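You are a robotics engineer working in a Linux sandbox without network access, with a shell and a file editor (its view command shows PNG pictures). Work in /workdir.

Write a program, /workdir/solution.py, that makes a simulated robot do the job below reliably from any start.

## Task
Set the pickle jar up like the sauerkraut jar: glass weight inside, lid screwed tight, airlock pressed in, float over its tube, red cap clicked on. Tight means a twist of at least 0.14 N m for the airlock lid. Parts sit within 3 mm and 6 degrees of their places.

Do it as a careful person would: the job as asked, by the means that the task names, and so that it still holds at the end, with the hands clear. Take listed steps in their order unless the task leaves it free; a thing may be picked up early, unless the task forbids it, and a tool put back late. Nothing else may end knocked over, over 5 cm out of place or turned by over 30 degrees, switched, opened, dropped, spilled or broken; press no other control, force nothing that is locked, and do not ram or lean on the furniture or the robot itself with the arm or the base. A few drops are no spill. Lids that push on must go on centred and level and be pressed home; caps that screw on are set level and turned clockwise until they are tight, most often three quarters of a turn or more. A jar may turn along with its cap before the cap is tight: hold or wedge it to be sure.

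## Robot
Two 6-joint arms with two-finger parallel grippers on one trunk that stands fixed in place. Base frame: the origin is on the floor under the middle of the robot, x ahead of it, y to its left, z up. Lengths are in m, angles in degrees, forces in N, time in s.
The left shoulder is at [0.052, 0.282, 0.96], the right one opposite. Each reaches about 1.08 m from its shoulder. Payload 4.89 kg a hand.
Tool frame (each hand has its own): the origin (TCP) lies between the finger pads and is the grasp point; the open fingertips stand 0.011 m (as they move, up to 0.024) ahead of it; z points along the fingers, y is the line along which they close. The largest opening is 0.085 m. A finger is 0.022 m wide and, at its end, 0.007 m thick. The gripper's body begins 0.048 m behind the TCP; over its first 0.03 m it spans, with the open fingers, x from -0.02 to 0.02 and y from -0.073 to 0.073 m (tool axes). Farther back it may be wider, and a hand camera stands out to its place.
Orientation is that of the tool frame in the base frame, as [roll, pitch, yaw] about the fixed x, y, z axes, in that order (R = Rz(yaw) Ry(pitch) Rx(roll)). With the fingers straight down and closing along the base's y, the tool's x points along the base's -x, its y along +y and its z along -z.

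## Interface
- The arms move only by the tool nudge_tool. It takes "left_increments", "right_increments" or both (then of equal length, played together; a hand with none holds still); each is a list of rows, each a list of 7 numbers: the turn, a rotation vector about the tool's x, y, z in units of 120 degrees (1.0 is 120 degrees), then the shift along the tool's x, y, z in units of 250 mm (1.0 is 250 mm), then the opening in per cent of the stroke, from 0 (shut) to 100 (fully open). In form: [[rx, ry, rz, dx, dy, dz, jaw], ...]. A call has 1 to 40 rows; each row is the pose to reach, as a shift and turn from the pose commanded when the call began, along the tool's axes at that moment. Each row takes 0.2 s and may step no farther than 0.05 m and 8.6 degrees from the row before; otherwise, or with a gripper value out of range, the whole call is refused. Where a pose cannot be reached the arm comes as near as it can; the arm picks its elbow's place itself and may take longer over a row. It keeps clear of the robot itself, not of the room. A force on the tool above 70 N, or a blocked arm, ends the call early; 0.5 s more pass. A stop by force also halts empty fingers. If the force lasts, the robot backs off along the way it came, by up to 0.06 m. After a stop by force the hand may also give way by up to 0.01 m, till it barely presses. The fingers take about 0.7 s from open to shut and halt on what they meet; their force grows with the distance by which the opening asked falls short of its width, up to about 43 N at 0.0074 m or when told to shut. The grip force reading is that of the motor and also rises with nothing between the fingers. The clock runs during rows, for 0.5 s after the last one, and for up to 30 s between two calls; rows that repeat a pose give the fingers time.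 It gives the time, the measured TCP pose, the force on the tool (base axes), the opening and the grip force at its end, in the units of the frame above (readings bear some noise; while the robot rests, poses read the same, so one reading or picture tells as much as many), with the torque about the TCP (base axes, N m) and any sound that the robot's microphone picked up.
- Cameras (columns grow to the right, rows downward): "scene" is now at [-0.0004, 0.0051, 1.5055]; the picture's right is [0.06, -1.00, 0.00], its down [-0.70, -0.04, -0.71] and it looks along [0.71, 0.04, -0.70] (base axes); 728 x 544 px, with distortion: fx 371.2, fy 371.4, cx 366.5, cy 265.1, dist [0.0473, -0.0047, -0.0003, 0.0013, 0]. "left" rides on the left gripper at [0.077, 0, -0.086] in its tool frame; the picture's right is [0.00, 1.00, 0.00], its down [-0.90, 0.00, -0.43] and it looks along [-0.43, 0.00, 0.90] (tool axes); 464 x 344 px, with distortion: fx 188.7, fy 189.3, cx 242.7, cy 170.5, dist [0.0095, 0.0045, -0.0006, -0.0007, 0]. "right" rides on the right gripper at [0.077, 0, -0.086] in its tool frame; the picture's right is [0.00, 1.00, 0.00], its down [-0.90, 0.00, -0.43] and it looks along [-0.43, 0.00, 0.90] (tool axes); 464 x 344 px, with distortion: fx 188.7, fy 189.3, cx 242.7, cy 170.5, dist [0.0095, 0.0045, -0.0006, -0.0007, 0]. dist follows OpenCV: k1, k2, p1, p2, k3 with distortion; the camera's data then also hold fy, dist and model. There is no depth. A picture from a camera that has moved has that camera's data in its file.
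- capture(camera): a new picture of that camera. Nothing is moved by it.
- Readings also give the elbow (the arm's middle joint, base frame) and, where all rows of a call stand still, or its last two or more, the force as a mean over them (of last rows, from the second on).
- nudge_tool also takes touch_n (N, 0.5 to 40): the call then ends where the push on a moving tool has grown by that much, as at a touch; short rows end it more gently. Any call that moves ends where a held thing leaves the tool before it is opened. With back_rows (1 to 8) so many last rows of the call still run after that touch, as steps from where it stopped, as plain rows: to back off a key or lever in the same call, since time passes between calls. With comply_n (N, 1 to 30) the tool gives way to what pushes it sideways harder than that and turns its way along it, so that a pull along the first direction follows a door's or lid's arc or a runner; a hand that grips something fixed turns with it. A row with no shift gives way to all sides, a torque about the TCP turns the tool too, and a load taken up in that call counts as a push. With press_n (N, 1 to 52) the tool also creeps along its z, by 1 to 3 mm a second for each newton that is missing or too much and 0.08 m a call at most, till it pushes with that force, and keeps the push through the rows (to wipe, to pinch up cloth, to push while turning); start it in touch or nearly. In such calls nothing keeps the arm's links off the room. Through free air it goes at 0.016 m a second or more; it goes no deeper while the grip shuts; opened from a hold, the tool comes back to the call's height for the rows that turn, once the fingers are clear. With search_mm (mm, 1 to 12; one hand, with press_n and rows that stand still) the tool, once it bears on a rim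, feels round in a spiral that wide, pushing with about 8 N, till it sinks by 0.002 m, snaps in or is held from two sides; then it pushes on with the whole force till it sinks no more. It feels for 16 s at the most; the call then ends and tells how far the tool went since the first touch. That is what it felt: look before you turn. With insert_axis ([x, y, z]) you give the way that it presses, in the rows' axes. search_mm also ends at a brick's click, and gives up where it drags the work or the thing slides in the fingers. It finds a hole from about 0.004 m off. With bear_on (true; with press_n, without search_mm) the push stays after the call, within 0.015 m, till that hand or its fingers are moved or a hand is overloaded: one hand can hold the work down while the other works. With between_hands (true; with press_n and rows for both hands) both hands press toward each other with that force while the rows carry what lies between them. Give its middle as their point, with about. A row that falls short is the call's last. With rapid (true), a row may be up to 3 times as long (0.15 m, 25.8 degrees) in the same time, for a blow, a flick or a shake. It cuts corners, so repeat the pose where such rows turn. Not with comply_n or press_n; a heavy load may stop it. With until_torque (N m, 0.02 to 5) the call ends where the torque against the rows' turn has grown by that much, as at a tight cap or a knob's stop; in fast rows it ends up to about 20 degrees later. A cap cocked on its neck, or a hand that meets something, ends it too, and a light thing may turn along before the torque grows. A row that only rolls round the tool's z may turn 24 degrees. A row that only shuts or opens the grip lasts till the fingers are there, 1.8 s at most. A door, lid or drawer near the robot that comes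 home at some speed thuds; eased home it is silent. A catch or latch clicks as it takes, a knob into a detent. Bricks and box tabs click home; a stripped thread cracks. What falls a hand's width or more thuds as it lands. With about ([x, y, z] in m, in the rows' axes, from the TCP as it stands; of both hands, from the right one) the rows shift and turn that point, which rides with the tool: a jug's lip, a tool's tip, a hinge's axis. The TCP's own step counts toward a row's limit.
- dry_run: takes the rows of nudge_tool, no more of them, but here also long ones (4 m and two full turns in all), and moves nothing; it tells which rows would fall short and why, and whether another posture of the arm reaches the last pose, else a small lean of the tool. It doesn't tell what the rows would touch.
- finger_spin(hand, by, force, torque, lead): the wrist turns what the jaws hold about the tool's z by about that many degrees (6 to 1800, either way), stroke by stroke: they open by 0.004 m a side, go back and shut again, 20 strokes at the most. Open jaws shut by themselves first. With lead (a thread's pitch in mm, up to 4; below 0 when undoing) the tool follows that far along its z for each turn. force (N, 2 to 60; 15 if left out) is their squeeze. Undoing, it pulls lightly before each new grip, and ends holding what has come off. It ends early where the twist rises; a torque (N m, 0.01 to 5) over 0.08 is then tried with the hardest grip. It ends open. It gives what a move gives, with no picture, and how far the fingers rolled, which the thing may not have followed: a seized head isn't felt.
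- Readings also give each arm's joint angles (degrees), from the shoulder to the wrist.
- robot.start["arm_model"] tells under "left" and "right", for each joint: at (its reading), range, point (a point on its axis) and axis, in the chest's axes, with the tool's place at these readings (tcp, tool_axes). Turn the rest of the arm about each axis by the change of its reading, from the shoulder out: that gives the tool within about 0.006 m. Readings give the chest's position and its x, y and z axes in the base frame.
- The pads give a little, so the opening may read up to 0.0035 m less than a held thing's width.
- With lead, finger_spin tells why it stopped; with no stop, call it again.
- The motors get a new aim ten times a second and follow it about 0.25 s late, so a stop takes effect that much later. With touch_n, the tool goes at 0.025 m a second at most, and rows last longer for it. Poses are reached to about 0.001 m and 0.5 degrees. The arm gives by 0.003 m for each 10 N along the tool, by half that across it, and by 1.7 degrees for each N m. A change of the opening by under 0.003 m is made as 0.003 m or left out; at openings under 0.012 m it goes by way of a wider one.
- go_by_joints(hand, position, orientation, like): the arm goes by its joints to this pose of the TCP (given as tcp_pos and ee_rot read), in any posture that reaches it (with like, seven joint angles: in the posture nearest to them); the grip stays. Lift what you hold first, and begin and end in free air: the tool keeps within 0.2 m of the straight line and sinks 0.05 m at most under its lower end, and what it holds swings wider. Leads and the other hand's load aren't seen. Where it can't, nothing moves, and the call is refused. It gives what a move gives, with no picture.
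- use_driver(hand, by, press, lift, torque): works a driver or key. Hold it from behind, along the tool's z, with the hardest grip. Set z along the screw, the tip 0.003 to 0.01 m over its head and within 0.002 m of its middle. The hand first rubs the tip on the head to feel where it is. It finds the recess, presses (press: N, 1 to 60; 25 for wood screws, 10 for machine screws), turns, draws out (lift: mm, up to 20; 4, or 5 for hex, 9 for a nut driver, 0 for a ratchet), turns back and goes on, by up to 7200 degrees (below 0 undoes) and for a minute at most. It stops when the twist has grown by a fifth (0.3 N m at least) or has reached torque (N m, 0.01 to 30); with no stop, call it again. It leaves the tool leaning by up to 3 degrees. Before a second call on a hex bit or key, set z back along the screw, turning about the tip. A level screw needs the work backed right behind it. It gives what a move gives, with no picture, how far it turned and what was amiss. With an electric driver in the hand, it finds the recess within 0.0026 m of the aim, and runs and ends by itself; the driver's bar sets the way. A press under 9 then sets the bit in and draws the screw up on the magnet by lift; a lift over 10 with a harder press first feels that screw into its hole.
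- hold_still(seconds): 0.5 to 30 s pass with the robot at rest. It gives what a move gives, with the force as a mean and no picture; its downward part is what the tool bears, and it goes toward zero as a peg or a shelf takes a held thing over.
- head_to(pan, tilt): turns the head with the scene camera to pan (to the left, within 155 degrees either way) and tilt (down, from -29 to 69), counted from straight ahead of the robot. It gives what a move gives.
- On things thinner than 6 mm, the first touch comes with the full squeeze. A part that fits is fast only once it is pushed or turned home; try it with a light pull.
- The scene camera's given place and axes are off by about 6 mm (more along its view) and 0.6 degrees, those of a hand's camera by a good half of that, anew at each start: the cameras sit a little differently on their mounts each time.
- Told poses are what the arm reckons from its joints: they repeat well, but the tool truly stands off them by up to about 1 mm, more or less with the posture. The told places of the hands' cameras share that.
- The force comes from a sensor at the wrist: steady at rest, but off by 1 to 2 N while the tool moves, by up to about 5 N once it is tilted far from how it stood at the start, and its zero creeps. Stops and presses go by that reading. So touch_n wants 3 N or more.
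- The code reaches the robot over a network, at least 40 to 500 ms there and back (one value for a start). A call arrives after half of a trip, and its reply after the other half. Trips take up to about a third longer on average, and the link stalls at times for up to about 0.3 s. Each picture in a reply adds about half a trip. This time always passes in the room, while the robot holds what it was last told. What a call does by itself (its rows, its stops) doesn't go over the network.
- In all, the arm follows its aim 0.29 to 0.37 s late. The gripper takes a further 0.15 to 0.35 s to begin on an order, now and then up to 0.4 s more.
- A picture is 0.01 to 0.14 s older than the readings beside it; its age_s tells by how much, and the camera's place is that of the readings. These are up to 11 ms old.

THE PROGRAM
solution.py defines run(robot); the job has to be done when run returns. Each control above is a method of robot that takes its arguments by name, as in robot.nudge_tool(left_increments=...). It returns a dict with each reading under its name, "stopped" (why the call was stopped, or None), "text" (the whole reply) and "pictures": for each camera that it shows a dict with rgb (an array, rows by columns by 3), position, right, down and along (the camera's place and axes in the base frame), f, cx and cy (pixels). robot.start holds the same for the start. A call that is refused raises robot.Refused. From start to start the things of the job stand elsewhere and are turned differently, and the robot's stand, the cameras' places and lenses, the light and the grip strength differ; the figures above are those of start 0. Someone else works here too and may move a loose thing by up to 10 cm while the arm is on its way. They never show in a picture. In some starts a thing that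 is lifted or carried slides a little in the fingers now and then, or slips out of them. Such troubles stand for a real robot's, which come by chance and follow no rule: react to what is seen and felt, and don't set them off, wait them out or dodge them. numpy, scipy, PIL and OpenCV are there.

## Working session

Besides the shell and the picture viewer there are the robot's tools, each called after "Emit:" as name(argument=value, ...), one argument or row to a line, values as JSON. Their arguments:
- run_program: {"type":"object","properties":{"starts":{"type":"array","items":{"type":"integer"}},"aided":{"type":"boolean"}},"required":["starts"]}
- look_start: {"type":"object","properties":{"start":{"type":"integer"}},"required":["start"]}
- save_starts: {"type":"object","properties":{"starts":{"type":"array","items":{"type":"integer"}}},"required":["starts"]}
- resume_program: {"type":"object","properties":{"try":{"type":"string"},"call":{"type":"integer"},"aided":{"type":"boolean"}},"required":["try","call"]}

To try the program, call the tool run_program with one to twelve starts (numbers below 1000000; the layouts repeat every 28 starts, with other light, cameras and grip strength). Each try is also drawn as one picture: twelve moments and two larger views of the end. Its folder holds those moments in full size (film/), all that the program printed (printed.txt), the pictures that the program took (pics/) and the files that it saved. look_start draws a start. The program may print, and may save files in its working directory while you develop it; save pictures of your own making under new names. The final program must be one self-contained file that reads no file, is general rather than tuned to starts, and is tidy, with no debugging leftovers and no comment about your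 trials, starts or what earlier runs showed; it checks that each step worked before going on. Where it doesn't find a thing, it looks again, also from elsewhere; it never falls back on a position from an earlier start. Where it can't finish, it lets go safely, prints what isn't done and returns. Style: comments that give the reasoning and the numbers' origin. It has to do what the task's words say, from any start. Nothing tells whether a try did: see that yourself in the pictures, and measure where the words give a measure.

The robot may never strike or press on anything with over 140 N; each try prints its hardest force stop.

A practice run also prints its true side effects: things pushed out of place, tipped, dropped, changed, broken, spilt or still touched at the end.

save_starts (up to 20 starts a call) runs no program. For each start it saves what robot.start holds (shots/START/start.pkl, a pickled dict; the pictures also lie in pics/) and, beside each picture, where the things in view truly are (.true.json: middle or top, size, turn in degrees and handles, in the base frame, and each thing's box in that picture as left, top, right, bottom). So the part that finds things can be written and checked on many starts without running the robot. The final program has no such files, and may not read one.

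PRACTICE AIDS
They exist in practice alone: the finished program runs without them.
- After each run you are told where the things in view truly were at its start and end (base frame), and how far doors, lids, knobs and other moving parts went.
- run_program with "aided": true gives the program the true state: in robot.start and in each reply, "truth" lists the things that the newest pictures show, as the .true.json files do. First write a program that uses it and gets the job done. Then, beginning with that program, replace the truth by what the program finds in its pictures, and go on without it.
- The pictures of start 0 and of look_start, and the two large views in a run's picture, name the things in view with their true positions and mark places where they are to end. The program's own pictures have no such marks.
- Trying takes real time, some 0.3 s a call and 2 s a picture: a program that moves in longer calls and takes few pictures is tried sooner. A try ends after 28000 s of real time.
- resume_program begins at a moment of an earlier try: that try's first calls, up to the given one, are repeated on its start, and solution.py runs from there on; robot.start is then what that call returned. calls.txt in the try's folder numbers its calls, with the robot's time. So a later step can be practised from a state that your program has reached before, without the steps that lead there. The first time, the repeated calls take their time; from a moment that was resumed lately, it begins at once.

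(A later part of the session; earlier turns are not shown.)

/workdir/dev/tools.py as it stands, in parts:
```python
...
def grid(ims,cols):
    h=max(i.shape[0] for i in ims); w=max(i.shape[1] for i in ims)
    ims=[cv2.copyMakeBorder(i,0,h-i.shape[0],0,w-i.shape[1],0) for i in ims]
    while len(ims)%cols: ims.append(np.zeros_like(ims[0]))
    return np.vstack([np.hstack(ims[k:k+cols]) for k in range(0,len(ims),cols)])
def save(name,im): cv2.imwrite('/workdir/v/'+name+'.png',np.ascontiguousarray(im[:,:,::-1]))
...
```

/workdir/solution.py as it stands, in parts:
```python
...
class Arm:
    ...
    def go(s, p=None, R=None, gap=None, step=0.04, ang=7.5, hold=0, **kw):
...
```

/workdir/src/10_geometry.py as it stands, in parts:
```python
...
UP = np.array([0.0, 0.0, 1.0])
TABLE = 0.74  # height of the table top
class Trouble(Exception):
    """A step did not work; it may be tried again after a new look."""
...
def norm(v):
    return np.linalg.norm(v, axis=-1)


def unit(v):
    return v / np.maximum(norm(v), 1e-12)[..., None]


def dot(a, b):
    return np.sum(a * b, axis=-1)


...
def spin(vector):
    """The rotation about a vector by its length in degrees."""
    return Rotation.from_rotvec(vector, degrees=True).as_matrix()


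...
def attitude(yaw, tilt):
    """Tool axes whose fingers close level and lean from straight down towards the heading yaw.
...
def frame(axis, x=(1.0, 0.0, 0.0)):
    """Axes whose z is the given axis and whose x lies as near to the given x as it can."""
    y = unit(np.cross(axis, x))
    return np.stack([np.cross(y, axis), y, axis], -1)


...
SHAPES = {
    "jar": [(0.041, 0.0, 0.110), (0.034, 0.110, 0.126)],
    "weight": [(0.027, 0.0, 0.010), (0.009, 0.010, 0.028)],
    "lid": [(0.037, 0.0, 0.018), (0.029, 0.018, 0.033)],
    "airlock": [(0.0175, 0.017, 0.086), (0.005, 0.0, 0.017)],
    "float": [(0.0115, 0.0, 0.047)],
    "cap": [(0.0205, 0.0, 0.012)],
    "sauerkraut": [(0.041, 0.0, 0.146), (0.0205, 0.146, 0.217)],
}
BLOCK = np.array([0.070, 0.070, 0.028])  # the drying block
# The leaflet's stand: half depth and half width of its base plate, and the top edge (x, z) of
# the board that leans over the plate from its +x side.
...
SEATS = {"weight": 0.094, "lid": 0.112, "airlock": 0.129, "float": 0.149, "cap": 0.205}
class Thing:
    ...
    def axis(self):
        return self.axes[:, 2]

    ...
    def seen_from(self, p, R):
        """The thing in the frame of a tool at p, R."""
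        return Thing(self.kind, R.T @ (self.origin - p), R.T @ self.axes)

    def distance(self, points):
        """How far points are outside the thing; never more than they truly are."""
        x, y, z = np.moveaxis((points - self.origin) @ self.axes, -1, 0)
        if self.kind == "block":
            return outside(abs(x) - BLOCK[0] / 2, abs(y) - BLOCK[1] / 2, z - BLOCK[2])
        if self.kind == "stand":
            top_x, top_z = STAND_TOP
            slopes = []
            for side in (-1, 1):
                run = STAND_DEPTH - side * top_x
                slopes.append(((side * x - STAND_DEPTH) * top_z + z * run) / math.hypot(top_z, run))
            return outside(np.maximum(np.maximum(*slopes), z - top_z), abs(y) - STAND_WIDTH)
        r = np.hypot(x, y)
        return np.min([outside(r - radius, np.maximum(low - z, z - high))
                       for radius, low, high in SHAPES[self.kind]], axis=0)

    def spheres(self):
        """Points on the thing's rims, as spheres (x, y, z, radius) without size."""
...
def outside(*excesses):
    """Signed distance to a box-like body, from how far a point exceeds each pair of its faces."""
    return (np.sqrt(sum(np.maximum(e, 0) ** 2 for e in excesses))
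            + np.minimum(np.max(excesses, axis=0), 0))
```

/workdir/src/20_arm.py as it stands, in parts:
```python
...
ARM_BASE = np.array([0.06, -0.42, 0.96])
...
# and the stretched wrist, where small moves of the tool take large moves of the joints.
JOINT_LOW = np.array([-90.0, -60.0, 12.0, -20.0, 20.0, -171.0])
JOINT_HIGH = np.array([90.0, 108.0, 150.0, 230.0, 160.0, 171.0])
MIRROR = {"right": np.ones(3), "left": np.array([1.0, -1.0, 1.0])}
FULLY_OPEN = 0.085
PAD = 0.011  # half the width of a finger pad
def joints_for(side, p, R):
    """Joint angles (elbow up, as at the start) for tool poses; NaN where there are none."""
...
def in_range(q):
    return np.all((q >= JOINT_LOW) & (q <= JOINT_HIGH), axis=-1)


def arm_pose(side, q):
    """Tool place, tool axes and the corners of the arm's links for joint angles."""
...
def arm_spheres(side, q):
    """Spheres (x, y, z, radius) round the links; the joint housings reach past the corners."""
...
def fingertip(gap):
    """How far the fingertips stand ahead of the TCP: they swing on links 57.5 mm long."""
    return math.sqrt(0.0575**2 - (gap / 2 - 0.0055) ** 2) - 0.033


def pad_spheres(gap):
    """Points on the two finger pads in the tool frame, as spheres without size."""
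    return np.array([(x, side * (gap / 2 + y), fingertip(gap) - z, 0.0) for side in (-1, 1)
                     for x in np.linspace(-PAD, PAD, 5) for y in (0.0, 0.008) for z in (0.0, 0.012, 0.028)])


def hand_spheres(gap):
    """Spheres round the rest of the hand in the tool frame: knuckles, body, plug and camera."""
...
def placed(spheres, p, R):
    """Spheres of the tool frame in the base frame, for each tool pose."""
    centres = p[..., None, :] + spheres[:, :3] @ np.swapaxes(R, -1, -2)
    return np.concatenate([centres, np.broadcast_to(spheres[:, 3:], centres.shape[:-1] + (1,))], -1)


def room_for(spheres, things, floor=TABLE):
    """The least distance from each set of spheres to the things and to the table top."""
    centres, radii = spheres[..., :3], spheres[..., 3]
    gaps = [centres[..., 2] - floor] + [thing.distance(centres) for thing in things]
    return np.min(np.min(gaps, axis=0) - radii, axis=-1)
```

```bash
cd /workdir; python3 - <<'E'
s=open('src/10_geometry.py').read()
s=s.replace('''    "sauerkraut": [(0.041, 0.0, 0.146), (0.0205, 0.146, 0.217)],
}''','''    "sauerkraut": [(0.041, 0.0, 0.146), (0.0205, 0.146, 0.217)],
    "idle hand": [(0.11, -0.02, 0.40)],  # round the other gripper, its camera and its wrist
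}
JAR_MOUTH = 0.030  # inner radius of the jar's neck''')
s=s.replace('''        return np.min([outside(r - radius, np.maximum(low - z, z - high))
                       for radius, low, high in SHAPES[self.kind]], axis=0)
''','''        solid = np.min([outside(r - radius, np.maximum(low - z, z - high))
                        for radius, low, high in SHAPES[self.kind]], axis=0)
        if self.kind == "jar":  # open down to the pickles
            return np.maximum(solid, np.minimum(JAR_MOUTH - r, z - SEATS["weight"]))
        return solid
''')
open('src/10_geometry.py','w').write(s)
s=open('src/20_arm.py').read()
s=s.replace("JOINT_LOW = np.array([-90.0,","JOINT_LOW = np.array([-40.0,").replace("JOINT_HIGH = np.array([90.0,","JOINT_HIGH = np.array([80.0,")
open('src/20_arm.py','w').write(s)
E
cat > src/30_plan.py <<'E'
# ---------------------------------------------------------------- planning

# For each part: its width where it is held, and the lowest level on it that a finger may reach
# while it stands upright. That is over the weight's disc, over the table for lid and cap, and
# high on the float so that most of it can go into the airlock before it is let go.
HOLDS = {"weight": (0.018, 0.013), "lid": (0.074, 0.003), "airlock": (0.035, 0.045),
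         "float": (0.023, 0.034), "cap": (0.041, 0.0015)}
# Height over the table of the rim that each part has to pass on its way to its seat.
RIMS = {"weight": 0.126, "lid": 0.126, "airlock": 0.146, "float": 0.215, "cap": 0.215}
HOVER = 0.020  # a part waits this far over that rim for a last look
LOOK_HEIGHT = 0.055  # the open hand waits this far over its grip for a last look
RELEASE = 0.008  # how much wider than a part the fingers open to let it go
HEADINGS = np.arange(-180.0, 180.0, 10.0)


class Grip:
    """One way to take a part: hand, tool pose, opening on the way down and the part in the tool."""

    def __init__(self, side, p, R, opening, thing, cost):
        self.side, self.p, self.R, self.opening, self.cost = side, p, R, opening, cost
        self.held = thing.seen_from(p, R)


def tilt_for(held):
    """The tool's tilt at which the part that it holds stands upright."""
    return math.degrees(math.atan2(-held.axis[0], -held.axis[2]))


def corner_drop(tilt):
    """How far a pad's lowest corner lies under the middle of its square end."""
    return PAD * (abs(math.cos(math.radians(tilt))) + abs(math.sin(math.radians(tilt))))


def pose_costs(side, p, R, gap, things, rises, own=()):
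    """What it costs to go straight down onto each tool pose; infinite where it can't be done.

    The pads need 1.5 mm beside other things and the hand 6 mm, as places are known to about
    1 mm; the links need 12 mm, as their model is rough. More room than that is cheaper, and so
    are a bent elbow and a bent wrist. The things in own are those that the pads work on.
    """
    raised = p[:, None] + np.array(rises)[:, None] * UP
    q = joints_for(side, raised, R[:, None])
    costs = np.full(len(p), np.inf)
    ok = in_range(q).all(-1)
    if not ok.any():
        return costs
    raised, q, R = raised[ok], q[ok], R[ok, None]
    pads = room_for(placed(pad_spheres(gap), raised, R), things, floor=-np.inf).min(-1) - 0.0015
    hand = placed(hand_spheres(gap), raised, R)
    body = np.minimum(room_for(hand, things) - 0.006, room_for(hand, own, floor=-np.inf) + 0.002).min(-1)
    links = room_for(arm_spheres(side, q), [*things, *own]).min(-1) - 0.012
    cost = (3 * np.exp(-pads / 0.003) + 1.5 * np.exp(-body / 0.006) + 1.5 * np.exp(-links / 0.012)
            + np.exp(-(q[..., 2].min(-1) - JOINT_LOW[2]) / 10) + (abs(q[:, 0, 4] - 90) / 70) ** 2
            + 0.3 * (q[:, 0, 5] / 170) ** 2)
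    costs[ok] = np.where(np.min([pads, body, links], axis=0) > 0, cost, np.inf)
    return costs


def grip_families(thing):
    """Tool poses that take a part across its axis, in families that hold it in the same way.

    The part's axis runs through the middle of the pads' square ends, which gives a long line
    of contact at any tilt. Yields tilt, tool places and tool axes.
    """
    width, lowest = HOLDS[thing.kind]
    centre = np.array([0, 0, fingertip(width) - PAD])
    if not thing.lying:
        for tilt in (0, 12, -12, 24, -24, 36, -36, -48):
            R = attitude(HEADINGS, tilt)
            yield tilt, thing.origin + (lowest + corner_drop(tilt)) * UP - R @ centre, R
        return
    # A part on its side is taken from above, with the tool rolled a little about it if need be.
    axes = frame(thing.axis, UP)
    for tilt in (sign * t for t in (40, 50, 60, 75, 90, 105, 120, 135) for sign in (1, -1)):
        R = axes @ attitude(np.array([0, 10, -10, 20, -20]) + (180 if tilt > 0 else 0), tilt)
        outward = -unit(R[..., 2] - dot(R[..., 2], thing.axis)[:, None] * thing.axis)
        levels = (0.040, 0.050, 0.060, 0.070, 0.078) if thing.kind == "airlock" else (lowest + corner_drop(tilt),)
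        for level in levels:
            p = thing.origin + level * thing.axis - R @ centre
            low = placed(pad_spheres(width + 0.006), p, R)[..., 2].min(-1)
            shift = np.maximum(TABLE + 0.0025 - low, 0) / outward[:, 2]
            keep = shift < 0.007  # farther out, the pads would miss the part's widest line
            yield tilt, (p + shift[:, None] * outward)[keep], R[keep]


def grips(thing, side, things):
    """The cheapest grip of each family for one hand."""
    width = HOLDS[thing.kind][0]
    for tilt, p, R in grip_families(thing):
        options = []
        # Narrower jaws fit between things but leave less room for error about the part.
        for play, dearer in ((0.016, 0.0), (0.010, 0.3), (0.006, 1.0)):
            opening = min(width + play, FULLY_OPEN)
            costs = pose_costs(side, p, R, opening, things, (0, 0.015, 0.035, LOOK_HEIGHT), [thing])
            costs += dearer + 4 * abs(R[:, 2, 1]) + 0.6 * (R[:, 2, 2] + 1)
            if np.isfinite(costs).any():
                best = np.argmin(costs)
                options.append(Grip(side, p[best], R[best], opening, thing, costs[best]))
        if options:
            yield min(options, key=lambda grip: grip.cost)


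def seat_pose(held, origin, heading):
    """Tool poses at which the held part stands upright with its lower end at origin."""
    R = attitude(heading, tilt_for(held))
    return origin - R @ held.origin, R


def seat_costs(held, side, jar, things):
    """What it costs to bring the held part down onto the jar, for each of HEADINGS."""
    kind, tilt = held.kind, tilt_for(held)
    if abs(tilt) > 92:
        return np.full(len(HEADINGS), np.inf)
    lowest = RIMS[kind] - HOLDS[kind][1] + 0.003 if kind == "float" else SEATS[kind]
    travel = RIMS[kind] + HOVER - lowest
    p, R = seat_pose(held, jar.origin + lowest * UP, HEADINGS)
    stack = [t for t in things if norm((t.origin - jar.origin)[:2]) < 0.01]
    others = [t for t in things if t not in stack]
    costs = pose_costs(side, p, R, HOLDS[kind][0] + RELEASE, others, (0, travel / 2, travel + 0.01), stack)
    return costs + (tilt / 70) ** 2


def best_transfer(thing, jar, things):
    """The cheapest grip from which the same hand can seat the part, or None."""
    best, least = None, np.inf
    for side in MIRROR:
        for grip in grips(thing, side, things[side]):
            cost = grip.cost + seat_costs(grip.held, side, jar, things[side]).min()
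            if thing.kind == "airlock":  # held near its middle, it pivots least under a push
                cost += (dot(np.array([0, 0, 0.012]) - grip.held.origin, grip.held.axis) - 0.05) ** 2 / 0.03**2
            if cost < least:
                best, least = grip, cost
    return best, least


def leg(side, start, end, step):
    """Tool poses from start to end: a straight line, turning as the joints would, eased at both ends."""
    (p0, R0), (p1, R1) = start, end
    q0, q1 = joints_for(side, p0, R0), joints_for(side, p1, R1)
    axes = arm_pose(side, q0 + np.linspace(0, 1, 9)[:, None] * (q1 - q0))[1]
    turn = np.degrees((Rotation.from_matrix(axes[1:]) * Rotation.from_matrix(axes[:-1]).inv()).magnitude())
    # Easing makes the middle 1.5 times as fast as the mean; a row may turn 8.6 degrees.
    count = max(2, math.ceil(1.5 * max(norm(p1 - p0) / step, 8 * turn.max() / 7.5)))
    t = np.arange(1, count + 1)[:, None] / count
    t = t * t * (3 - 2 * t)
    return p0 + t * (p1 - p0), arm_pose(side, q0 + t * (q1 - q0))[1]


def route(side, start, goal, gap, things, held=None):
    """The corners of the shortest clear way from start to goal, through raised and drawn-in poses."""
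    tool = np.concatenate([pad_spheres(gap), hand_spheres(gap)] + ([held.spheres()] if held else []))

    def room(p, R):
        q = joints_for(side, p, R)
        clear = np.minimum(room_for(placed(tool, p, R), things), room_for(arm_spheres(side, q), things))
        return q, np.where(np.isnan(clear), -1.0, clear)

    nodes = [start, goal]
    for p, R in (start, goal):
        inward = unit((ARM_BASE * MIRROR[side] - p) * [1, 1, 0])
        nodes += [(p + rise * UP + pull * inward, R) for rise in (0, 0.04, 0.09, 0.15, 0.22, 0.30)
                  for pull in (0, 0.07, 0.16, 0.28) if rise or pull]
    q, clear = room(np.array([p for p, _ in nodes]), np.array([R for _, R in nodes]))
    usable = [0, 1] + [i for i in range(2, len(nodes)) if in_range(q[i]) and clear[i] > 0.015]
    if np.isnan(q[:2]).any():
        raise Trouble("the hand can't reach there")

    def passable(a, b):
        p, R = leg(side, nodes[a], nodes[b], 0.02)
        along, free = room(p, R)
        # 20 mm of room on the way, but less near an end that is itself close to something.
        need = np.minimum(0.02, np.min([clear[i] - 0.002 + 0.25 * norm(p - nodes[i][0]) for i in (0, 1)], axis=0))
        slack = np.array([3, 3, 8, 3, 8, 3])
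        return (np.all((along > np.minimum(JOINT_LOW - slack, q[0] - 1)) & (along < np.maximum(JOINT_HIGH + slack, q[0] + 1)))
                and abs(np.diff(along, axis=0)).max() < 25 and np.all(free >= need))

    # Dijkstra's search, which checks a leg only when it is about to use it. Each corner costs
    # a little, and a part is carried low and by a short way, in case it should slip.
    queue, before = [(0.0, 0, 0)], {}
    while queue:
        cost, node, parent = heapq.heappop(queue)
        if node in before or (node and not passable(parent, node)):
            continue
        before[node] = parent
        if node == 1:
            way = [1]
            while before[way[0]]:
                way.insert(0, before[way[0]])
            return [nodes[i] for i in way]
        for other in usable:
            if other not in before:
                length = norm(nodes[other][0] - nodes[node][0]) + 0.0003 * abs(q[other] - q[node]).max()
                heapq.heappush(queue, (cost + length + 0.02, other, node))
    raise Trouble("there is no clear way for the hand")


E
cat > src/40_hand.py <<'E'
# ---------------------------------------------------------------- the hands

GIVE = np.array([0.00015, 0.00015, 0.0003])  # m per N along the tool's x, y, z, as the maker tells


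class Dropped(Trouble):
    """The part is no longer between the fingers."""


class Hand:
    """One arm: its latest readings, the part it holds (in the tool frame) and its basic moves."""

    def __init__(self, robot, side):
        self.robot, self.side, self.held = robot, side, None
        self.read(robot.start)
        self.opening = min(self.gap, FULLY_OPEN)

    def read(self, reply):
        self.p = np.array(reply[self.side + "_tcp_pos"])
        self.R = Rotation.from_euler("xyz", reply[self.side + "_ee_rot"], degrees=True).as_matrix()
        self.force = np.array(reply[self.side + "_wrist_force"])
        self.torque = np.array(reply[self.side + "_wrist_torque"])
        self.gap = reply[self.side + "_finger_gap"]

    def follow(self, places, axes, **options):
        """Plays tool poses as rows. Tells whether a stop asked for in options ended them."""
        places, axes = np.array(places), np.array(axes)
        while len(places):
            turns = Rotation.from_matrix(self.R.T @ axes[:40]).as_rotvec(degrees=True)
            # A rotation vector wraps round at 180 degrees, so such a turn takes two calls.
            count = np.argmax(np.append(norm(turns) > 170, True))
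            rows = np.column_stack([turns[:count] / 120, (places[:count] - self.p) @ self.R / 0.25,
                                    np.full(count, 100 * self.opening / FULLY_OPEN)])
            reply = self.robot.nudge_tool(**{self.side + "_increments": rows.tolist()}, **options)
            self.read(reply)
            if self.held and self.gap < HOLDS[self.held.kind][0] - 0.008:
                raise Dropped(f"the {self.held.kind} left the fingers")
            if reply["stopped"]:
                if "as was asked" in reply["stopped"] or "until_torque" in options:
                    return True
                raise Trouble(reply["stopped"])
            if "out of reach" in reply["text"]:
                raise Trouble(f"the {self.side} arm fell short")
            places, axes = places[count:], axes[count:]
        return False

    def line(self, p, R=None, step=0.015, **options):
        """Goes straight to a pose close by, in rows of at most step."""
        turn = np.zeros(3) if R is None else Rotation.from_matrix(R @ self.R.T).as_rotvec(degrees=True)
        count = max(1, math.ceil(max(norm(p - self.p) / step, norm(turn) / 5)))
        t = np.arange(1, count + 1)[:, None] / count
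        return self.follow(self.p + t * (p - self.p), spin(t * turn) @ self.R, **options)

    def settle(self, p, R):
        """Goes to a pose close by and takes out most of what the arm misses it by."""
        for _ in range(3):
            self.line(p, R)
            if norm(p - self.p) < 0.0004 and abs(R - self.R).max() < 0.005:
                break

    def wait(self, rows=3, **options):
        """Stands still, which also gives the force as a mean."""
        return self.follow([self.p] * rows, [self.R] * rows, **options)

    def jaws(self, opening):
        self.opening = opening
        self.wait()

    def travel(self, p, R, things):
        step = 0.025 if self.held else 0.045
        for corner in route(self.side, (self.p, self.R), (p, R), max(self.gap, self.opening), things, self.held):
            self.follow(*leg(self.side, (self.p, self.R), corner, step))


E
cat > dev/survey.py <<'E'
import pickle
LOG=[]
def run(robot):
    H={s:Hand(robot,s) for s in MIRROR}
    def snap(cam,tag):
        rep=robot.capture(camera=cam)
        LOG.append(dict(tag=tag,cam=cam,pic=rep['pictures'][cam],truth=rep.get('truth'),poses={s:(h.p.copy(),h.R.copy(),h.gap) for s,h in H.items()}))
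    for s,y,yaw in (('right',-0.08,0),('left',0.20,0)):
        h=H[s]
        h.travel(np.array([0.58,y,1.07]),attitude(yaw,0),[]); snap(s,'near')
        h.opening=0.03
        h.travel(np.array([0.80,y,1.06]),attitude(yaw,0),[]); snap(s,'far')
        h.opening=0.085
        h.travel(np.array([0.42,-0.42,1.12])*MIRROR[s],attitude(0,0),[])
    snap('scene','scene')
    pickle.dump(LOG,open('log.pkl','wb'))
E
cat src/[1-4]0_*.py dev/survey.py > solution.py
```

```text
(no output)
```

Emit:
run_program(
  starts=[9],
  aided=true,
)

```text
start 9: the program ran to its end; ended at 17 s after 11 calls; force stops 0; side effects: none; picture: runs/009_start9/film.png
truly, at the start (base frame, m): pickle jar middle [0.638, 0.051, 0.803], turned -126.0 degrees; glass weight middle [0.48, -0.024, 0.754], turned 124.0 degrees; airlock float middle [0.73, -0.094, 0.763], turned 144.0 degrees; airlock lid middle [0.657, 0.217, 0.757], turned 69.0 degrees; airlock middle [0.44, 0.074, 0.757], turned -72.0 degrees; airlock cap middle [0.475, 0.099, 0.746], turned 107.0 degrees; sauerkraut jar middle [0.714, -0.191, 0.849], turned -135.0 degrees; drying block middle [0.559, -0.064, 0.754], turned -135.0 degrees
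truly, at the end (base frame, m): pickle jar middle [0.638, 0.051, 0.803], turned -126.0 degrees; glass weight middle [0.48, -0.024, 0.754], turned 124.0 degrees; airlock float middle [0.73, -0.094, 0.763], turned 144.0 degrees; airlock lid middle [0.657, 0.217, 0.757], turned 69.0 degrees; airlock middle [0.44, 0.074, 0.757], turned -72.0 degrees; airlock cap middle [0.475, 0.099, 0.746], turned 107.0 degrees
```

```bash
cd /workdir; d=$(ls -d runs/* | tail -1); python3 -c "
import sys;sys.path.insert(0,'dev')
from tools import *
L=pickle.load(open('$d/log.pkl','rb'))
save('a',grid([l['pic']['rgb'] for l in L[:4]]+[L[4]['pic']['rgb'][50:394,130:594]],3))
"
```

```text
(no output)
```

View /workdir/v/a.png

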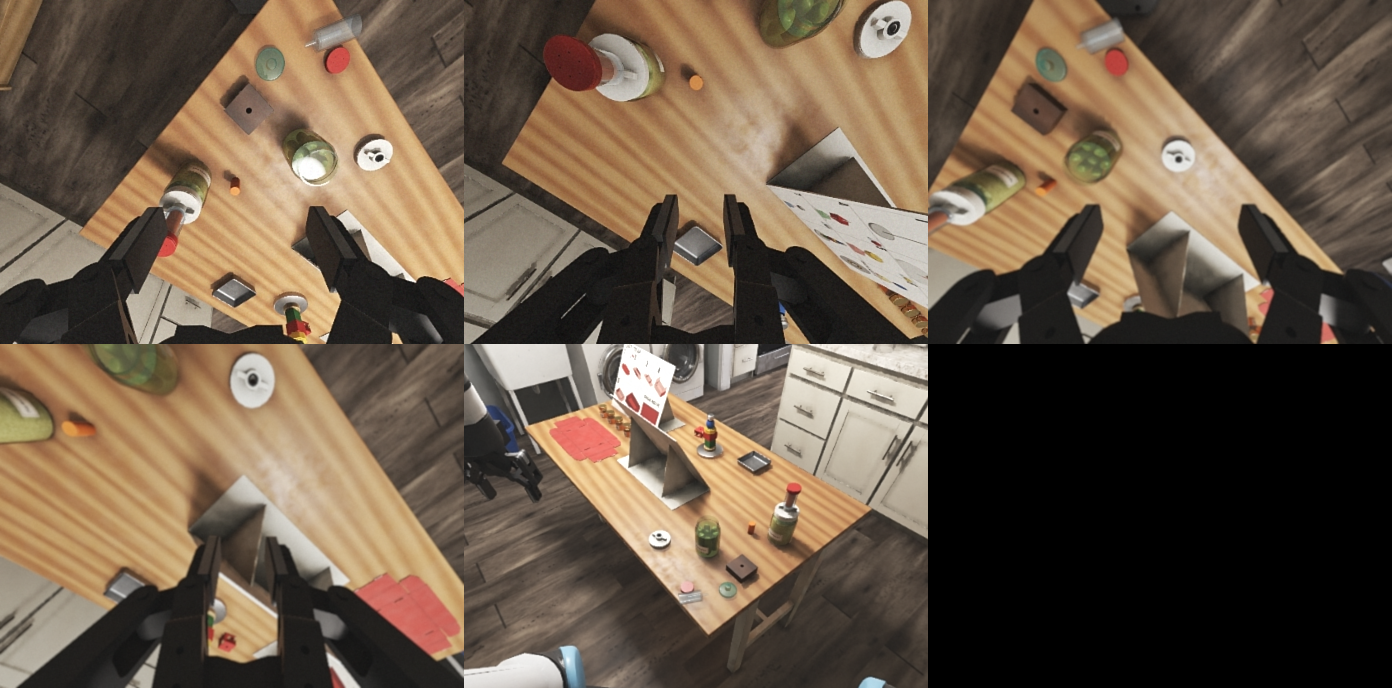

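Emit:
run_program(
  starts=[0,1,2,3,4,5,6,7,8,10,11,12],
  aided=true,
)

```text
start 0: the program ran to its end; ended at 18 s after 11 calls; force stops 0; side effects: none; picture: runs/010_start0/film.png
truly, at the start (base frame, m): pickle jar middle [0.798, 0.128, 0.803], turned -58.0 degrees; glass weight middle [0.663, 0.282, 0.754], turned 21.0 degrees; airlock float middle [0.866, -0.086, 0.763], turned 7.0 degrees; airlock lid middle [0.678, 0.143, 0.757], turned 109.0 degrees; airlock middle [0.64, -0.026, 0.757], turned 10.0 degrees; airlock cap middle [0.627, -0.116, 0.746], turned -49.0 degrees; chew tower leaflet middle [0.881, 0.53, 0.873], turned 90.0 degrees; drying block middle [0.79, -0.05, 0.754], turned -90.0 degrees
truly, at the end (base frame, m): pickle jar middle [0.798, 0.128, 0.803], turned -58.0 degrees; glass weight middle [0.663, 0.282, 0.754], turned 21.0 degrees; airlock float middle [0.866, -0.086, 0.763], turned 7.0 degrees; airlock lid middle [0.678, 0.143, 0.757], turned 109.0 degrees; airlock middle [0.64, -0.026, 0.757], turned 10.0 degrees; airlock cap middle [0.627, -0.116, 0.746], turned -49.0 degrees

start 1: the program ran to its end; ended at 18 s after 11 calls; force stops 0; side effects: none; picture: runs/010_start1/film.png
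truly, at the start (base frame, m): pickle jar middle [0.858, -0.04, 0.803], turned 81.0 degrees; glass weight middle [0.996, 0.107, 0.754], turned 117.0 degrees; airlock float middle [0.672, -0.115, 0.763], turned 108.0 degrees; airlock lid middle [0.776, 0.088, 0.757], turned 7.0 degrees; airlock middle [0.689, -0.205, 0.757], turned -31.0 degrees; airlock cap middle [0.737, -0.103, 0.746], turned -32.0 degrees
truly, at the end (base frame, m): pickle jar middle [0.858, -0.04, 0.803], turned 81.0 degrees; glass weight middle [0.996, 0.107, 0.754], turned 117.0 degrees; airlock float middle [0.672, -0.115, 0.763], turned 108.0 degrees; airlock lid middle [0.776, 0.088, 0.757], turned 7.0 degrees; airlock middle [0.689, -0.205, 0.757], turned -31.0 degrees; airlock cap middle [0.737, -0.103, 0.746], turned -32.0 degrees

start 2: the program ran to its end; ended at 19 s after 11 calls; force stops 0; side effects: none; picture: runs/010_start2/film.png
truly, at the start (base frame, m): pickle jar middle [0.887, 0.11, 0.803], turned 103.0 degrees; glass weight middle [1.001, 0.18, 0.754], turned -166.0 degrees; airlock float middle [0.901, 0.202, 0.763], turned 113.0 degrees; airlock lid middle [0.791, 0.231, 0.757], turned -127.0 degrees; airlock middle [0.773, -0.02, 0.757], turned 79.0 degrees; airlock cap middle [0.726, 0.079, 0.746], turned -23.0 degrees
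truly, at the end (base frame, m): pickle jar middle [0.887, 0.11, 0.803], turned 103.0 degrees; glass weight middle [1.001, 0.18, 0.754], turned -166.0 degrees; airlock float middle [0.901, 0.202, 0.763], turned 113.0 degrees; airlock lid middle [0.791, 0.231, 0.757], turned -127.0 degrees; airlock middle [0.773, -0.02, 0.757], turned 79.0 degrees; airlock cap middle [0.726, 0.079, 0.746], turned -23.0 degrees

start 3: the program ran to its end; ended at 21 s after 11 calls; force stops 0; side effects: none; picture: runs/010_start3/film.png
truly, at the start (base frame, m): pickle jar middle [0.815, 0.112, 0.803], turned 119.0 degrees; glass weight middle [0.893, 0.16, 0.754], turned 124.0 degrees; airlock float middle [0.939, 0.068, 0.763], turned -54.0 degrees; airlock lid middle [0.723, 0.27, 0.757], turned -17.0 degrees; airlock middle [0.842, 0.225, 0.757], turned -79.0 degrees; airlock cap middle [0.759, 0.004, 0.746], turned 143.0 degrees; drying block middle [0.84, 0.0, 0.754], turned -90.0 degrees
truly, at the end (base frame, m): pickle jar middle [0.815, 0.112, 0.803], turned 119.0 degrees; glass weight middle [0.893, 0.16, 0.754], turned 124.0 degrees; airlock float middle [0.939, 0.068, 0.763], turned -54.0 degrees; airlock lid middle [0.723, 0.27, 0.757], turned -17.0 degrees; airlock middle [0.842, 0.225, 0.757], turned -79.0 degrees; airlock cap middle [0.759, 0.004, 0.746], turned 143.0 degrees

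start 4: the program ran to its end; ended at 19 s after 11 calls; force stops 0; side effects: none; picture: runs/010_start4/film.png
truly, at the start (base frame, m): pickle jar middle [0.767, 0.078, 0.803], turned -38.0 degrees; glass weight middle [0.996, 0.096, 0.754], turned -162.0 degrees; airlock float middle [0.814, -0.062, 0.763], turned 106.0 degrees; airlock lid middle [0.792, -0.143, 0.757], turned -6.0 degrees; airlock middle [0.867, -0.22, 0.757], turned -3.0 degrees; airlock cap middle [0.973, -0.058, 0.746], turned -9.0 degrees; drying block middle [0.89, -0.15, 0.754], turned -90.0 degrees
truly, at the end (base frame, m): pickle jar middle [0.767, 0.078, 0.803], turned -38.0 degrees; glass weight middle [0.996, 0.096, 0.754], turned -162.0 degrees; airlock float middle [0.814, -0.062, 0.763], turned 106.0 degrees; airlock lid middle [0.792, -0.143, 0.757], turned -6.0 degrees; airlock middle [0.867, -0.22, 0.757], turned -3.0 degrees; airlock cap middle [0.973, -0.058, 0.746], turned -9.0 degrees

start 5: the program ran to its end; ended at 17 s after 11 calls; force stops 0; side effects: none; picture: runs/010_start5/film.png
truly, at the start (base frame, m): pickle jar middle [0.78, 0.018, 0.803], turned 100.0 degrees; glass weight middle [0.879, 0.182, 0.754], turned 98.0 degrees; airlock float middle [0.739, 0.099, 0.763], turned 2.0 degrees; airlock lid middle [0.753, 0.313, 0.757], turned 73.0 degrees; airlock middle [0.982, -0.057, 0.757], turned 61.0 degrees; airlock cap middle [0.733, -0.094, 0.746], turned 49.0 degrees
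truly, at the end (base frame, m): pickle jar middle [0.78, 0.018, 0.803], turned 100.0 degrees; glass weight middle [0.879, 0.182, 0.754], turned 98.0 degrees; airlock float middle [0.739, 0.099, 0.763], turned 2.0 degrees; airlock lid middle [0.753, 0.313, 0.757], turned 73.0 degrees; airlock middle [0.982, -0.057, 0.757], turned 61.0 degrees; airlock cap middle [0.733, -0.094, 0.746], turned 49.0 degrees

start 6: the program ran to its end; ended at 17 s after 11 calls; force stops 0; side effects: none; picture: runs/010_start6/film.png
truly, at the start (base frame, m): pickle jar middle [0.946, 0.24, 0.803], turned -171.0 degrees; glass weight middle [0.776, 0.437, 0.754], turned -133.0 degrees; airlock float middle [0.762, -0.024, 0.763], turned 167.0 degrees; airlock lid middle [0.778, 0.267, 0.757], turned 107.0 degrees; airlock middle [0.724, 0.085, 0.757], turned 98.0 degrees; airlock cap middle [0.969, 0.087, 0.746], turned -162.0 degrees
truly, at the end (base frame, m): pickle jar middle [0.946, 0.24, 0.803], turned -171.0 degrees; glass weight middle [0.776, 0.437, 0.754], turned -133.0 degrees; airlock float middle [0.762, -0.024, 0.763], turned 167.0 degrees; airlock lid middle [0.778, 0.267, 0.757], turned 107.0 degrees; airlock middle [0.724, 0.085, 0.757], turned 98.0 degrees; airlock cap middle [0.969, 0.087, 0.746], turned -162.0 degrees

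start 7: the program ran to its end; ended at 17 s after 11 calls; force stops 0; side effects: none; picture: runs/010_start7/film.png
truly, at the start (base frame, m): pickle jar middle [0.876, 0.075, 0.803], turned 175.0 degrees; glass weight middle [0.588, 0.085, 0.754], turned -164.0 degrees; airlock float middle [0.653, 0.083, 0.763], turned 61.0 degrees; airlock lid middle [0.812, 0.25, 0.757], turned 106.0 degrees; airlock middle [0.554, -0.071, 0.757], turned 40.0 degrees; airlock cap middle [0.753, 0.082, 0.746], turned -166.0 degrees; chew tower leaflet middle [0.831, 0.53, 0.873], turned 90.0 degrees; drying block middle [0.74, -0.05, 0.754], turned -90.0 degrees
truly, at the end (base frame, m): pickle jar middle [0.876, 0.075, 0.803], turned 175.0 degrees; glass weight middle [0.588, 0.085, 0.754], turned -164.0 degrees; airlock float middle [0.653, 0.083, 0.763], turned 61.0 degrees; airlock lid middle [0.812, 0.25, 0.757], turned 106.0 degrees; airlock middle [0.554, -0.071, 0.757], turned 40.0 degrees; airlock cap middle [0.753, 0.082, 0.746], turned -166.0 degrees

start 8: the program ran to its end; ended at 18 s after 11 calls; force stops 0; side effects: none; picture: runs/010_start8/film.png
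truly, at the start (base frame, m): pickle jar middle [0.811, 0.17, 0.803], turned -172.0 degrees; glass weight middle [0.897, 0.273, 0.754], turned -180.0 degrees; airlock float middle [0.734, 0.196, 0.763], turned -57.0 degrees; airlock lid middle [0.758, 0.285, 0.757], turned -152.0 degrees; airlock middle [0.611, 0.122, 0.757], turned -166.0 degrees; airlock cap middle [0.711, 0.09, 0.746], turned 178.0 degrees
truly, at the end (base frame, m): pickle jar middle [0.811, 0.17, 0.803], turned -172.0 degrees; glass weight middle [0.897, 0.273, 0.754], turned -180.0 degrees; airlock float middle [0.734, 0.196, 0.763], turned -57.0 degrees; airlock lid middle [0.758, 0.285, 0.757], turned -152.0 degrees; airlock middle [0.611, 0.122, 0.757], turned -166.0 degrees; airlock cap middle [0.711, 0.09, 0.746], turned 178.0 degrees

start 10: the program ran to its end; ended at 18 s after 11 calls; force stops 0; side effects: none; picture: runs/010_start10/film.png
truly, at the start (base frame, m): pickle jar middle [0.859, 0.151, 0.803], turned 34.0 degrees; glass weight middle [0.963, 0.288, 0.754], turned 79.0 degrees; airlock float middle [0.76, -0.052, 0.763], turned 112.0 degrees; airlock lid middle [0.81, 0.286, 0.757], turned -35.0 degrees; airlock middle [0.982, 0.189, 0.757], turned 123.0 degrees; airlock cap middle [0.749, 0.015, 0.746], turned 105.0 degrees
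truly, at the end (base frame, m): pickle jar middle [0.859, 0.151, 0.803], turned 34.0 degrees; glass weight middle [0.963, 0.288, 0.754], turned 79.0 degrees; airlock float middle [0.76, -0.052, 0.763], turned 112.0 degrees; airlock lid middle [0.81, 0.286, 0.757], turned -35.0 degrees; airlock middle [0.982, 0.189, 0.757], turned 123.0 degrees; airlock cap middle [0.749, 0.015, 0.746], turned 105.0 degrees

start 11: the program ran to its end; ended at 20 s after 11 calls; force stops 0; side effects: none; picture: runs/010_start11/film.png
truly, at the start (base frame, m): pickle jar middle [0.675, -0.028, 0.803], turned -20.0 degrees; glass weight middle [0.681, 0.237, 0.754], turned 118.0 degrees; airlock float middle [0.791, 0.287, 0.763], turned -102.0 degrees; airlock lid middle [0.808, 0.16, 0.757], turned -54.0 degrees; airlock middle [0.705, 0.091, 0.757], turned 113.0 degrees; airlock cap middle [0.856, 0.262, 0.746], turned 30.0 degrees
truly, at the end (base frame, m): pickle jar middle [0.675, -0.028, 0.803], turned -20.0 degrees; glass weight middle [0.681, 0.237, 0.754], turned 118.0 degrees; airlock float middle [0.791, 0.287, 0.763], turned -102.0 degrees; airlock lid middle [0.808, 0.16, 0.757], turned -54.0 degrees; airlock middle [0.705, 0.091, 0.757], turned 113.0 degrees; airlock cap middle [0.856, 0.262, 0.746], turned 30.0 degrees

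start 12: the program ran to its end; ended at 23 s after 11 calls; force stops 0; side effects: none; picture: runs/010_start12/film.png
truly, at the start (base frame, m): pickle jar middle [0.857, 0.072, 0.803], turned -29.0 degrees; glass weight middle [0.829, 0.216, 0.754], turned -145.0 degrees; airlock float middle [0.699, 0.082, 0.763], turned -85.0 degrees; airlock lid middle [0.729, 0.208, 0.757], turned -76.0 degrees; airlock middle [0.658, -0.03, 0.757], turned -174.0 degrees; airlock cap middle [0.943, -0.109, 0.746], turned -139.0 degrees; drying block middle [0.84, -0.05, 0.754], turned -90.0 degrees
truly, at the end (base frame, m): pickle jar middle [0.857, 0.072, 0.803], turned -29.0 degrees; glass weight middle [0.829, 0.216, 0.754], turned -145.0 degrees; airlock float middle [0.699, 0.082, 0.763], turned -85.0 degrees; airlock lid middle [0.729, 0.208, 0.757], turned -76.0 degrees; airlock middle [0.658, -0.03, 0.757], turned -174.0 degrees; airlock cap middle [0.943, -0.109, 0.746], turned -139.0 degrees
```

Emit:
run_program(
  starts=[13,14,15,16,17,18,19,20,21,22,23,24],
  aided=true,
)

```text
start 13: the program ran to its end; ended at 17 s after 11 calls; force stops 0; side effects: none; picture: runs/011_start13/film.png
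truly, at the start (base frame, m): pickle jar middle [0.774, 0.133, 0.803], turned 162.0 degrees; glass weight middle [0.652, 0.188, 0.754], turned 78.0 degrees; airlock float middle [0.704, 0.032, 0.763], turned 28.0 degrees; airlock lid middle [0.622, -0.062, 0.757], turned 142.0 degrees; airlock middle [0.872, -0.044, 0.757], turned -16.0 degrees; airlock cap middle [0.775, -0.008, 0.746], turned -123.0 degrees; chew tower leaflet middle [0.881, 0.43, 0.873], turned 90.0 degrees
truly, at the end (base frame, m): pickle jar middle [0.774, 0.133, 0.803], turned 162.0 degrees; glass weight middle [0.652, 0.188, 0.754], turned 78.0 degrees; airlock float middle [0.704, 0.032, 0.763], turned 28.0 degrees; airlock lid middle [0.622, -0.062, 0.757], turned 142.0 degrees; airlock middle [0.872, -0.044, 0.757], turned -16.0 degrees; airlock cap middle [0.775, -0.008, 0.746], turned -123.0 degrees

start 14: the program ran to its end; ended at 17 s after 11 calls; force stops 0; side effects: none; picture: runs/011_start14/film.png
truly, at the start (base frame, m): pickle jar middle [0.882, 0.063, 0.803], turned -174.0 degrees; glass weight middle [0.643, 0.033, 0.754], turned -48.0 degrees; airlock float middle [0.747, 0.066, 0.763], turned 156.0 degrees; airlock lid middle [0.796, 0.232, 0.757], turned 141.0 degrees; airlock middle [0.837, -0.116, 0.757], turned -164.0 degrees; airlock cap middle [0.881, -0.038, 0.746], turned 46.0 degrees; drying block middle [0.8, -0.061, 0.754], turned -92.0 degrees
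truly, at the end (base frame, m): pickle jar middle [0.882, 0.063, 0.803], turned -174.0 degrees; glass weight middle [0.643, 0.033, 0.754], turned -48.0 degrees; airlock float middle [0.747, 0.066, 0.763], turned 156.0 degrees; airlock lid middle [0.796, 0.232, 0.757], turned 141.0 degrees; airlock middle [0.837, -0.116, 0.757], turned -164.0 degrees; airlock cap middle [0.881, -0.038, 0.746], turned 46.0 degrees

start 15: the program ran to its end; ended at 22 s after 11 calls; force stops 0; side effects: none; picture: runs/011_start15/film.png
truly, at the start (base frame, m): pickle jar middle [0.7, 0.135, 0.803], turned 175.0 degrees; glass weight middle [0.728, 0.029, 0.754], turned 112.0 degrees; airlock float middle [0.625, -0.034, 0.763], turned 38.0 degrees; airlock lid middle [0.578, 0.191, 0.757], turned 23.0 degrees; airlock middle [0.752, -0.081, 0.757], turned -8.0 degrees; airlock cap middle [0.605, -0.137, 0.746], turned 40.0 degrees; drying block middle [0.725, -0.134, 0.754], turned -105.0 degrees; sauerkraut jar middle [0.94, -0.08, 0.849], turned -90.0 degrees
truly, at the end (base frame, m): pickle jar middle [0.7, 0.135, 0.803], turned 175.0 degrees; glass weight middle [0.728, 0.029, 0.754], turned 112.0 degrees; airlock float middle [0.625, -0.034, 0.763], turned 38.0 degrees; airlock lid middle [0.578, 0.191, 0.757], turned 23.0 degrees; airlock middle [0.752, -0.081, 0.757], turned -8.0 degrees; airlock cap middle [0.605, -0.137, 0.746], turned 40.0 degrees

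start 16: the program ran to its end; ended at 19 s after 11 calls; force stops 0; side effects: none; picture: runs/011_start16/film.png
truly, at the start (base frame, m): pickle jar middle [0.918, 0.162, 0.803], turned -22.0 degrees; glass weight middle [0.911, 0.293, 0.754], turned -20.0 degrees; airlock float middle [0.79, 0.112, 0.763], turned 170.0 degrees; airlock lid middle [0.665, 0.128, 0.757], turned -13.0 degrees; airlock middle [0.68, -0.072, 0.757], turned -143.0 degrees; airlock cap middle [0.775, 0.257, 0.746], turned -111.0 degrees; drying block middle [0.79, 0.0, 0.754], turned -90.0 degrees
truly, at the end (base frame, m): pickle jar middle [0.918, 0.162, 0.803], turned -22.0 degrees; glass weight middle [0.911, 0.293, 0.754], turned -20.0 degrees; airlock float middle [0.79, 0.112, 0.763], turned 170.0 degrees; airlock lid middle [0.665, 0.128, 0.757], turned -13.0 degrees; airlock middle [0.68, -0.072, 0.757], turned -143.0 degrees; airlock cap middle [0.775, 0.257, 0.746], turned -111.0 degrees

start 17: the program ran to its end; ended at 19 s after 11 calls; force stops 0; side effects: none; picture: runs/011_start17/film.png
truly, at the start (base frame, m): pickle jar middle [0.676, 0.331, 0.803], turned 57.0 degrees; glass weight middle [0.898, 0.18, 0.754], turned 159.0 degrees; airlock float middle [0.916, 0.099, 0.763], turned 151.0 degrees; airlock lid middle [0.653, -0.066, 0.757], turned 19.0 degrees; airlock middle [0.824, 0.012, 0.757], turned 6.0 degrees; airlock cap middle [0.694, 0.103, 0.746], turned 103.0 degrees; drying block middle [0.79, -0.05, 0.754], turned -90.0 degrees; chew tower leaflet middle [0.881, 0.53, 0.873], turned 90.0 degrees
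truly, at the end (base frame, m): pickle jar middle [0.676, 0.331, 0.803], turned 57.0 degrees; glass weight middle [0.898, 0.18, 0.754], turned 159.0 degrees; airlock float middle [0.916, 0.099, 0.763], turned 151.0 degrees; airlock lid middle [0.653, -0.066, 0.757], turned 19.0 degrees; airlock middle [0.824, 0.012, 0.757], turned 6.0 degrees; airlock cap middle [0.694, 0.103, 0.746], turned 103.0 degrees

start 18: the program ran to its end; ended at 18 s after 11 calls; force stops 0; side effects: none; picture: runs/011_start18/film.png
truly, at the start (base frame, m): pickle jar middle [0.896, 0.295, 0.803], turned 23.0 degrees; glass weight middle [0.953, 0.152, 0.754], turned 92.0 degrees; airlock float middle [0.759, 0.098, 0.763], turned 164.0 degrees; airlock lid middle [0.759, 0.196, 0.757], turned 60.0 degrees; airlock middle [0.81, 0.335, 0.757], turned 158.0 degrees; airlock cap middle [0.813, 0.105, 0.746], turned -167.0 degrees
truly, at the end (base frame, m): pickle jar middle [0.896, 0.295, 0.803], turned 23.0 degrees; glass weight middle [0.953, 0.152, 0.754], turned 92.0 degrees; airlock float middle [0.759, 0.098, 0.763], turned 164.0 degrees; airlock lid middle [0.759, 0.196, 0.757], turned 60.0 degrees; airlock middle [0.81, 0.335, 0.757], turned 158.0 degrees; airlock cap middle [0.813, 0.105, 0.746], turned -167.0 degrees

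start 19: the program ran to its end; ended at 16 s after 11 calls; force stops 0; side effects: none; picture: runs/011_start19/film.png
truly, at the start (base frame, m): pickle jar middle [0.698, 0.123, 0.803], turned -109.0 degrees; glass weight middle [0.777, 0.241, 0.754], turned -161.0 degrees; airlock float middle [0.814, 0.136, 0.763], turned 107.0 degrees; airlock lid middle [0.667, 0.345, 0.757], turned 165.0 degrees; airlock middle [0.794, -0.044, 0.757], turned 9.0 degrees; airlock cap middle [0.683, 0.243, 0.746], turned -34.0 degrees
truly, at the end (base frame, m): pickle jar middle [0.698, 0.123, 0.803], turned -109.0 degrees; glass weight middle [0.777, 0.241, 0.754], turned -161.0 degrees; airlock float middle [0.814, 0.136, 0.763], turned 107.0 degrees; airlock lid middle [0.667, 0.345, 0.757], turned 165.0 degrees; airlock middle [0.794, -0.044, 0.757], turned 9.0 degrees; airlock cap middle [0.683, 0.243, 0.746], turned -34.0 degrees

start 20: the program ran to its end; ended at 19 s after 11 calls; force stops 0; side effects: none; picture: runs/011_start20/film.png
truly, at the start (base frame, m): pickle jar middle [0.678, -0.062, 0.803], turned -21.0 degrees; glass weight middle [0.904, 0.032, 0.754], turned 50.0 degrees; airlock float middle [0.832, 0.085, 0.763], turned 175.0 degrees; airlock lid middle [0.678, 0.174, 0.757], turned -21.0 degrees; airlock middle [0.798, -0.182, 0.757], turned -79.0 degrees; airlock cap middle [0.609, -0.157, 0.746], turned 94.0 degrees; drying block middle [0.736, -0.187, 0.754], turned -90.0 degrees; chew tower leaflet middle [0.881, 0.43, 0.873], turned 90.0 degrees
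truly, at the end (base frame, m): pickle jar middle [0.678, -0.062, 0.803], turned -21.0 degrees; glass weight middle [0.904, 0.032, 0.754], turned 50.0 degrees; airlock float middle [0.832, 0.085, 0.763], turned 175.0 degrees; airlock lid middle [0.678, 0.174, 0.757], turned -21.0 degrees; airlock middle [0.798, -0.182, 0.757], turned -79.0 degrees; airlock cap middle [0.609, -0.157, 0.746], turned 94.0 degrees

start 21: the program ran to its end; ended at 21 s after 11 calls; force stops 0; side effects: none; picture: runs/011_start21/film.png
truly, at the start (base frame, m): pickle jar middle [0.728, 0.165, 0.803], turned 97.0 degrees; glass weight middle [1.023, 0.193, 0.754], turned -6.0 degrees; airlock float middle [0.835, 0.069, 0.763], turned -179.0 degrees; airlock lid middle [0.769, 0.292, 0.757], turned 0.0 degrees; airlock middle [0.872, 0.146, 0.757], turned 21.0 degrees; airlock cap middle [0.959, 0.069, 0.746], turned 152.0 degrees
truly, at the end (base frame, m): pickle jar middle [0.728, 0.165, 0.803], turned 97.0 degrees; glass weight middle [1.023, 0.193, 0.754], turned -6.0 degrees; airlock float middle [0.835, 0.069, 0.763], turned -179.0 degrees; airlock lid middle [0.769, 0.292, 0.757], turned 0.0 degrees; airlock middle [0.872, 0.146, 0.757], turned 21.0 degrees; airlock cap middle [0.959, 0.069, 0.746], turned 152.0 degrees

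start 22: the program ran to its end; ended at 19 s after 11 calls; force stops 0; side effects: none; picture: runs/011_start22/film.png
truly, at the start (base frame, m): pickle jar middle [0.796, 0.106, 0.803], turned -93.0 degrees; glass weight middle [0.841, 0.198, 0.754], turned -170.0 degrees; airlock float middle [0.82, 0.276, 0.763], turned 152.0 degrees; airlock lid middle [1.026, 0.149, 0.757], turned -2.0 degrees; airlock middle [0.707, -0.004, 0.757], turned -153.0 degrees; airlock cap middle [0.976, 0.012, 0.746], turned 141.0 degrees
truly, at the end (base frame, m): pickle jar middle [0.796, 0.106, 0.803], turned -93.0 degrees; glass weight middle [0.841, 0.198, 0.754], turned -170.0 degrees; airlock float middle [0.82, 0.276, 0.763], turned 152.0 degrees; airlock lid middle [1.026, 0.149, 0.757], turned -2.0 degrees; airlock middle [0.707, -0.004, 0.757], turned -153.0 degrees; airlock cap middle [0.976, 0.012, 0.746], turned 141.0 degrees

start 23: the program ran to its end; ended at 18 s after 11 calls; force stops 0; side effects: none; picture: runs/011_start23/film.png
truly, at the start (base frame, m): pickle jar middle [0.887, 0.104, 0.803], turned 120.0 degrees; glass weight middle [0.869, 0.26, 0.754], turned 113.0 degrees; airlock float middle [0.71, -0.002, 0.763], turned -125.0 degrees; airlock lid middle [0.754, 0.215, 0.757], turned 29.0 degrees; airlock middle [0.876, -0.041, 0.757], turned -119.0 degrees; airlock cap middle [0.788, -0.102, 0.746], turned -22.0 degrees
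truly, at the end (base frame, m): pickle jar middle [0.887, 0.104, 0.803], turned 120.0 degrees; glass weight middle [0.869, 0.26, 0.754], turned 113.0 degrees; airlock float middle [0.71, -0.002, 0.763], turned -125.0 degrees; airlock lid middle [0.754, 0.215, 0.757], turned 29.0 degrees; airlock middle [0.876, -0.041, 0.757], turned -119.0 degrees; airlock cap middle [0.788, -0.102, 0.746], turned -22.0 degrees

start 24: the program ran to its end; ended at 19 s after 11 calls; force stops 0; side effects: none; picture: runs/011_start24/film.png
truly, at the start (base frame, m): pickle jar middle [0.723, -0.058, 0.803], turned -138.0 degrees; glass weight middle [0.841, 0.106, 0.754], turned -111.0 degrees; airlock float middle [0.833, 0.267, 0.763], turned 69.0 degrees; airlock lid middle [0.687, 0.104, 0.757], turned -77.0 degrees; airlock middle [0.884, -0.021, 0.757], turned -2.0 degrees; airlock cap middle [0.844, 0.202, 0.746], turned 42.0 degrees; chew tower leaflet middle [0.931, 0.53, 0.873], turned 90.0 degrees; drying block middle [0.892, -0.083, 0.754], turned -79.0 degrees
truly, at the end (base frame, m): pickle jar middle [0.723, -0.058, 0.803], turned -138.0 degrees; glass weight middle [0.841, 0.106, 0.754], turned -111.0 degrees; airlock float middle [0.833, 0.267, 0.763], turned 69.0 degrees; airlock lid middle [0.687, 0.104, 0.757], turned -77.0 degrees; airlock middle [0.884, -0.021, 0.757], turned -2.0 degrees; airlock cap middle [0.844, 0.202, 0.746], turned 42.0 degrees
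```

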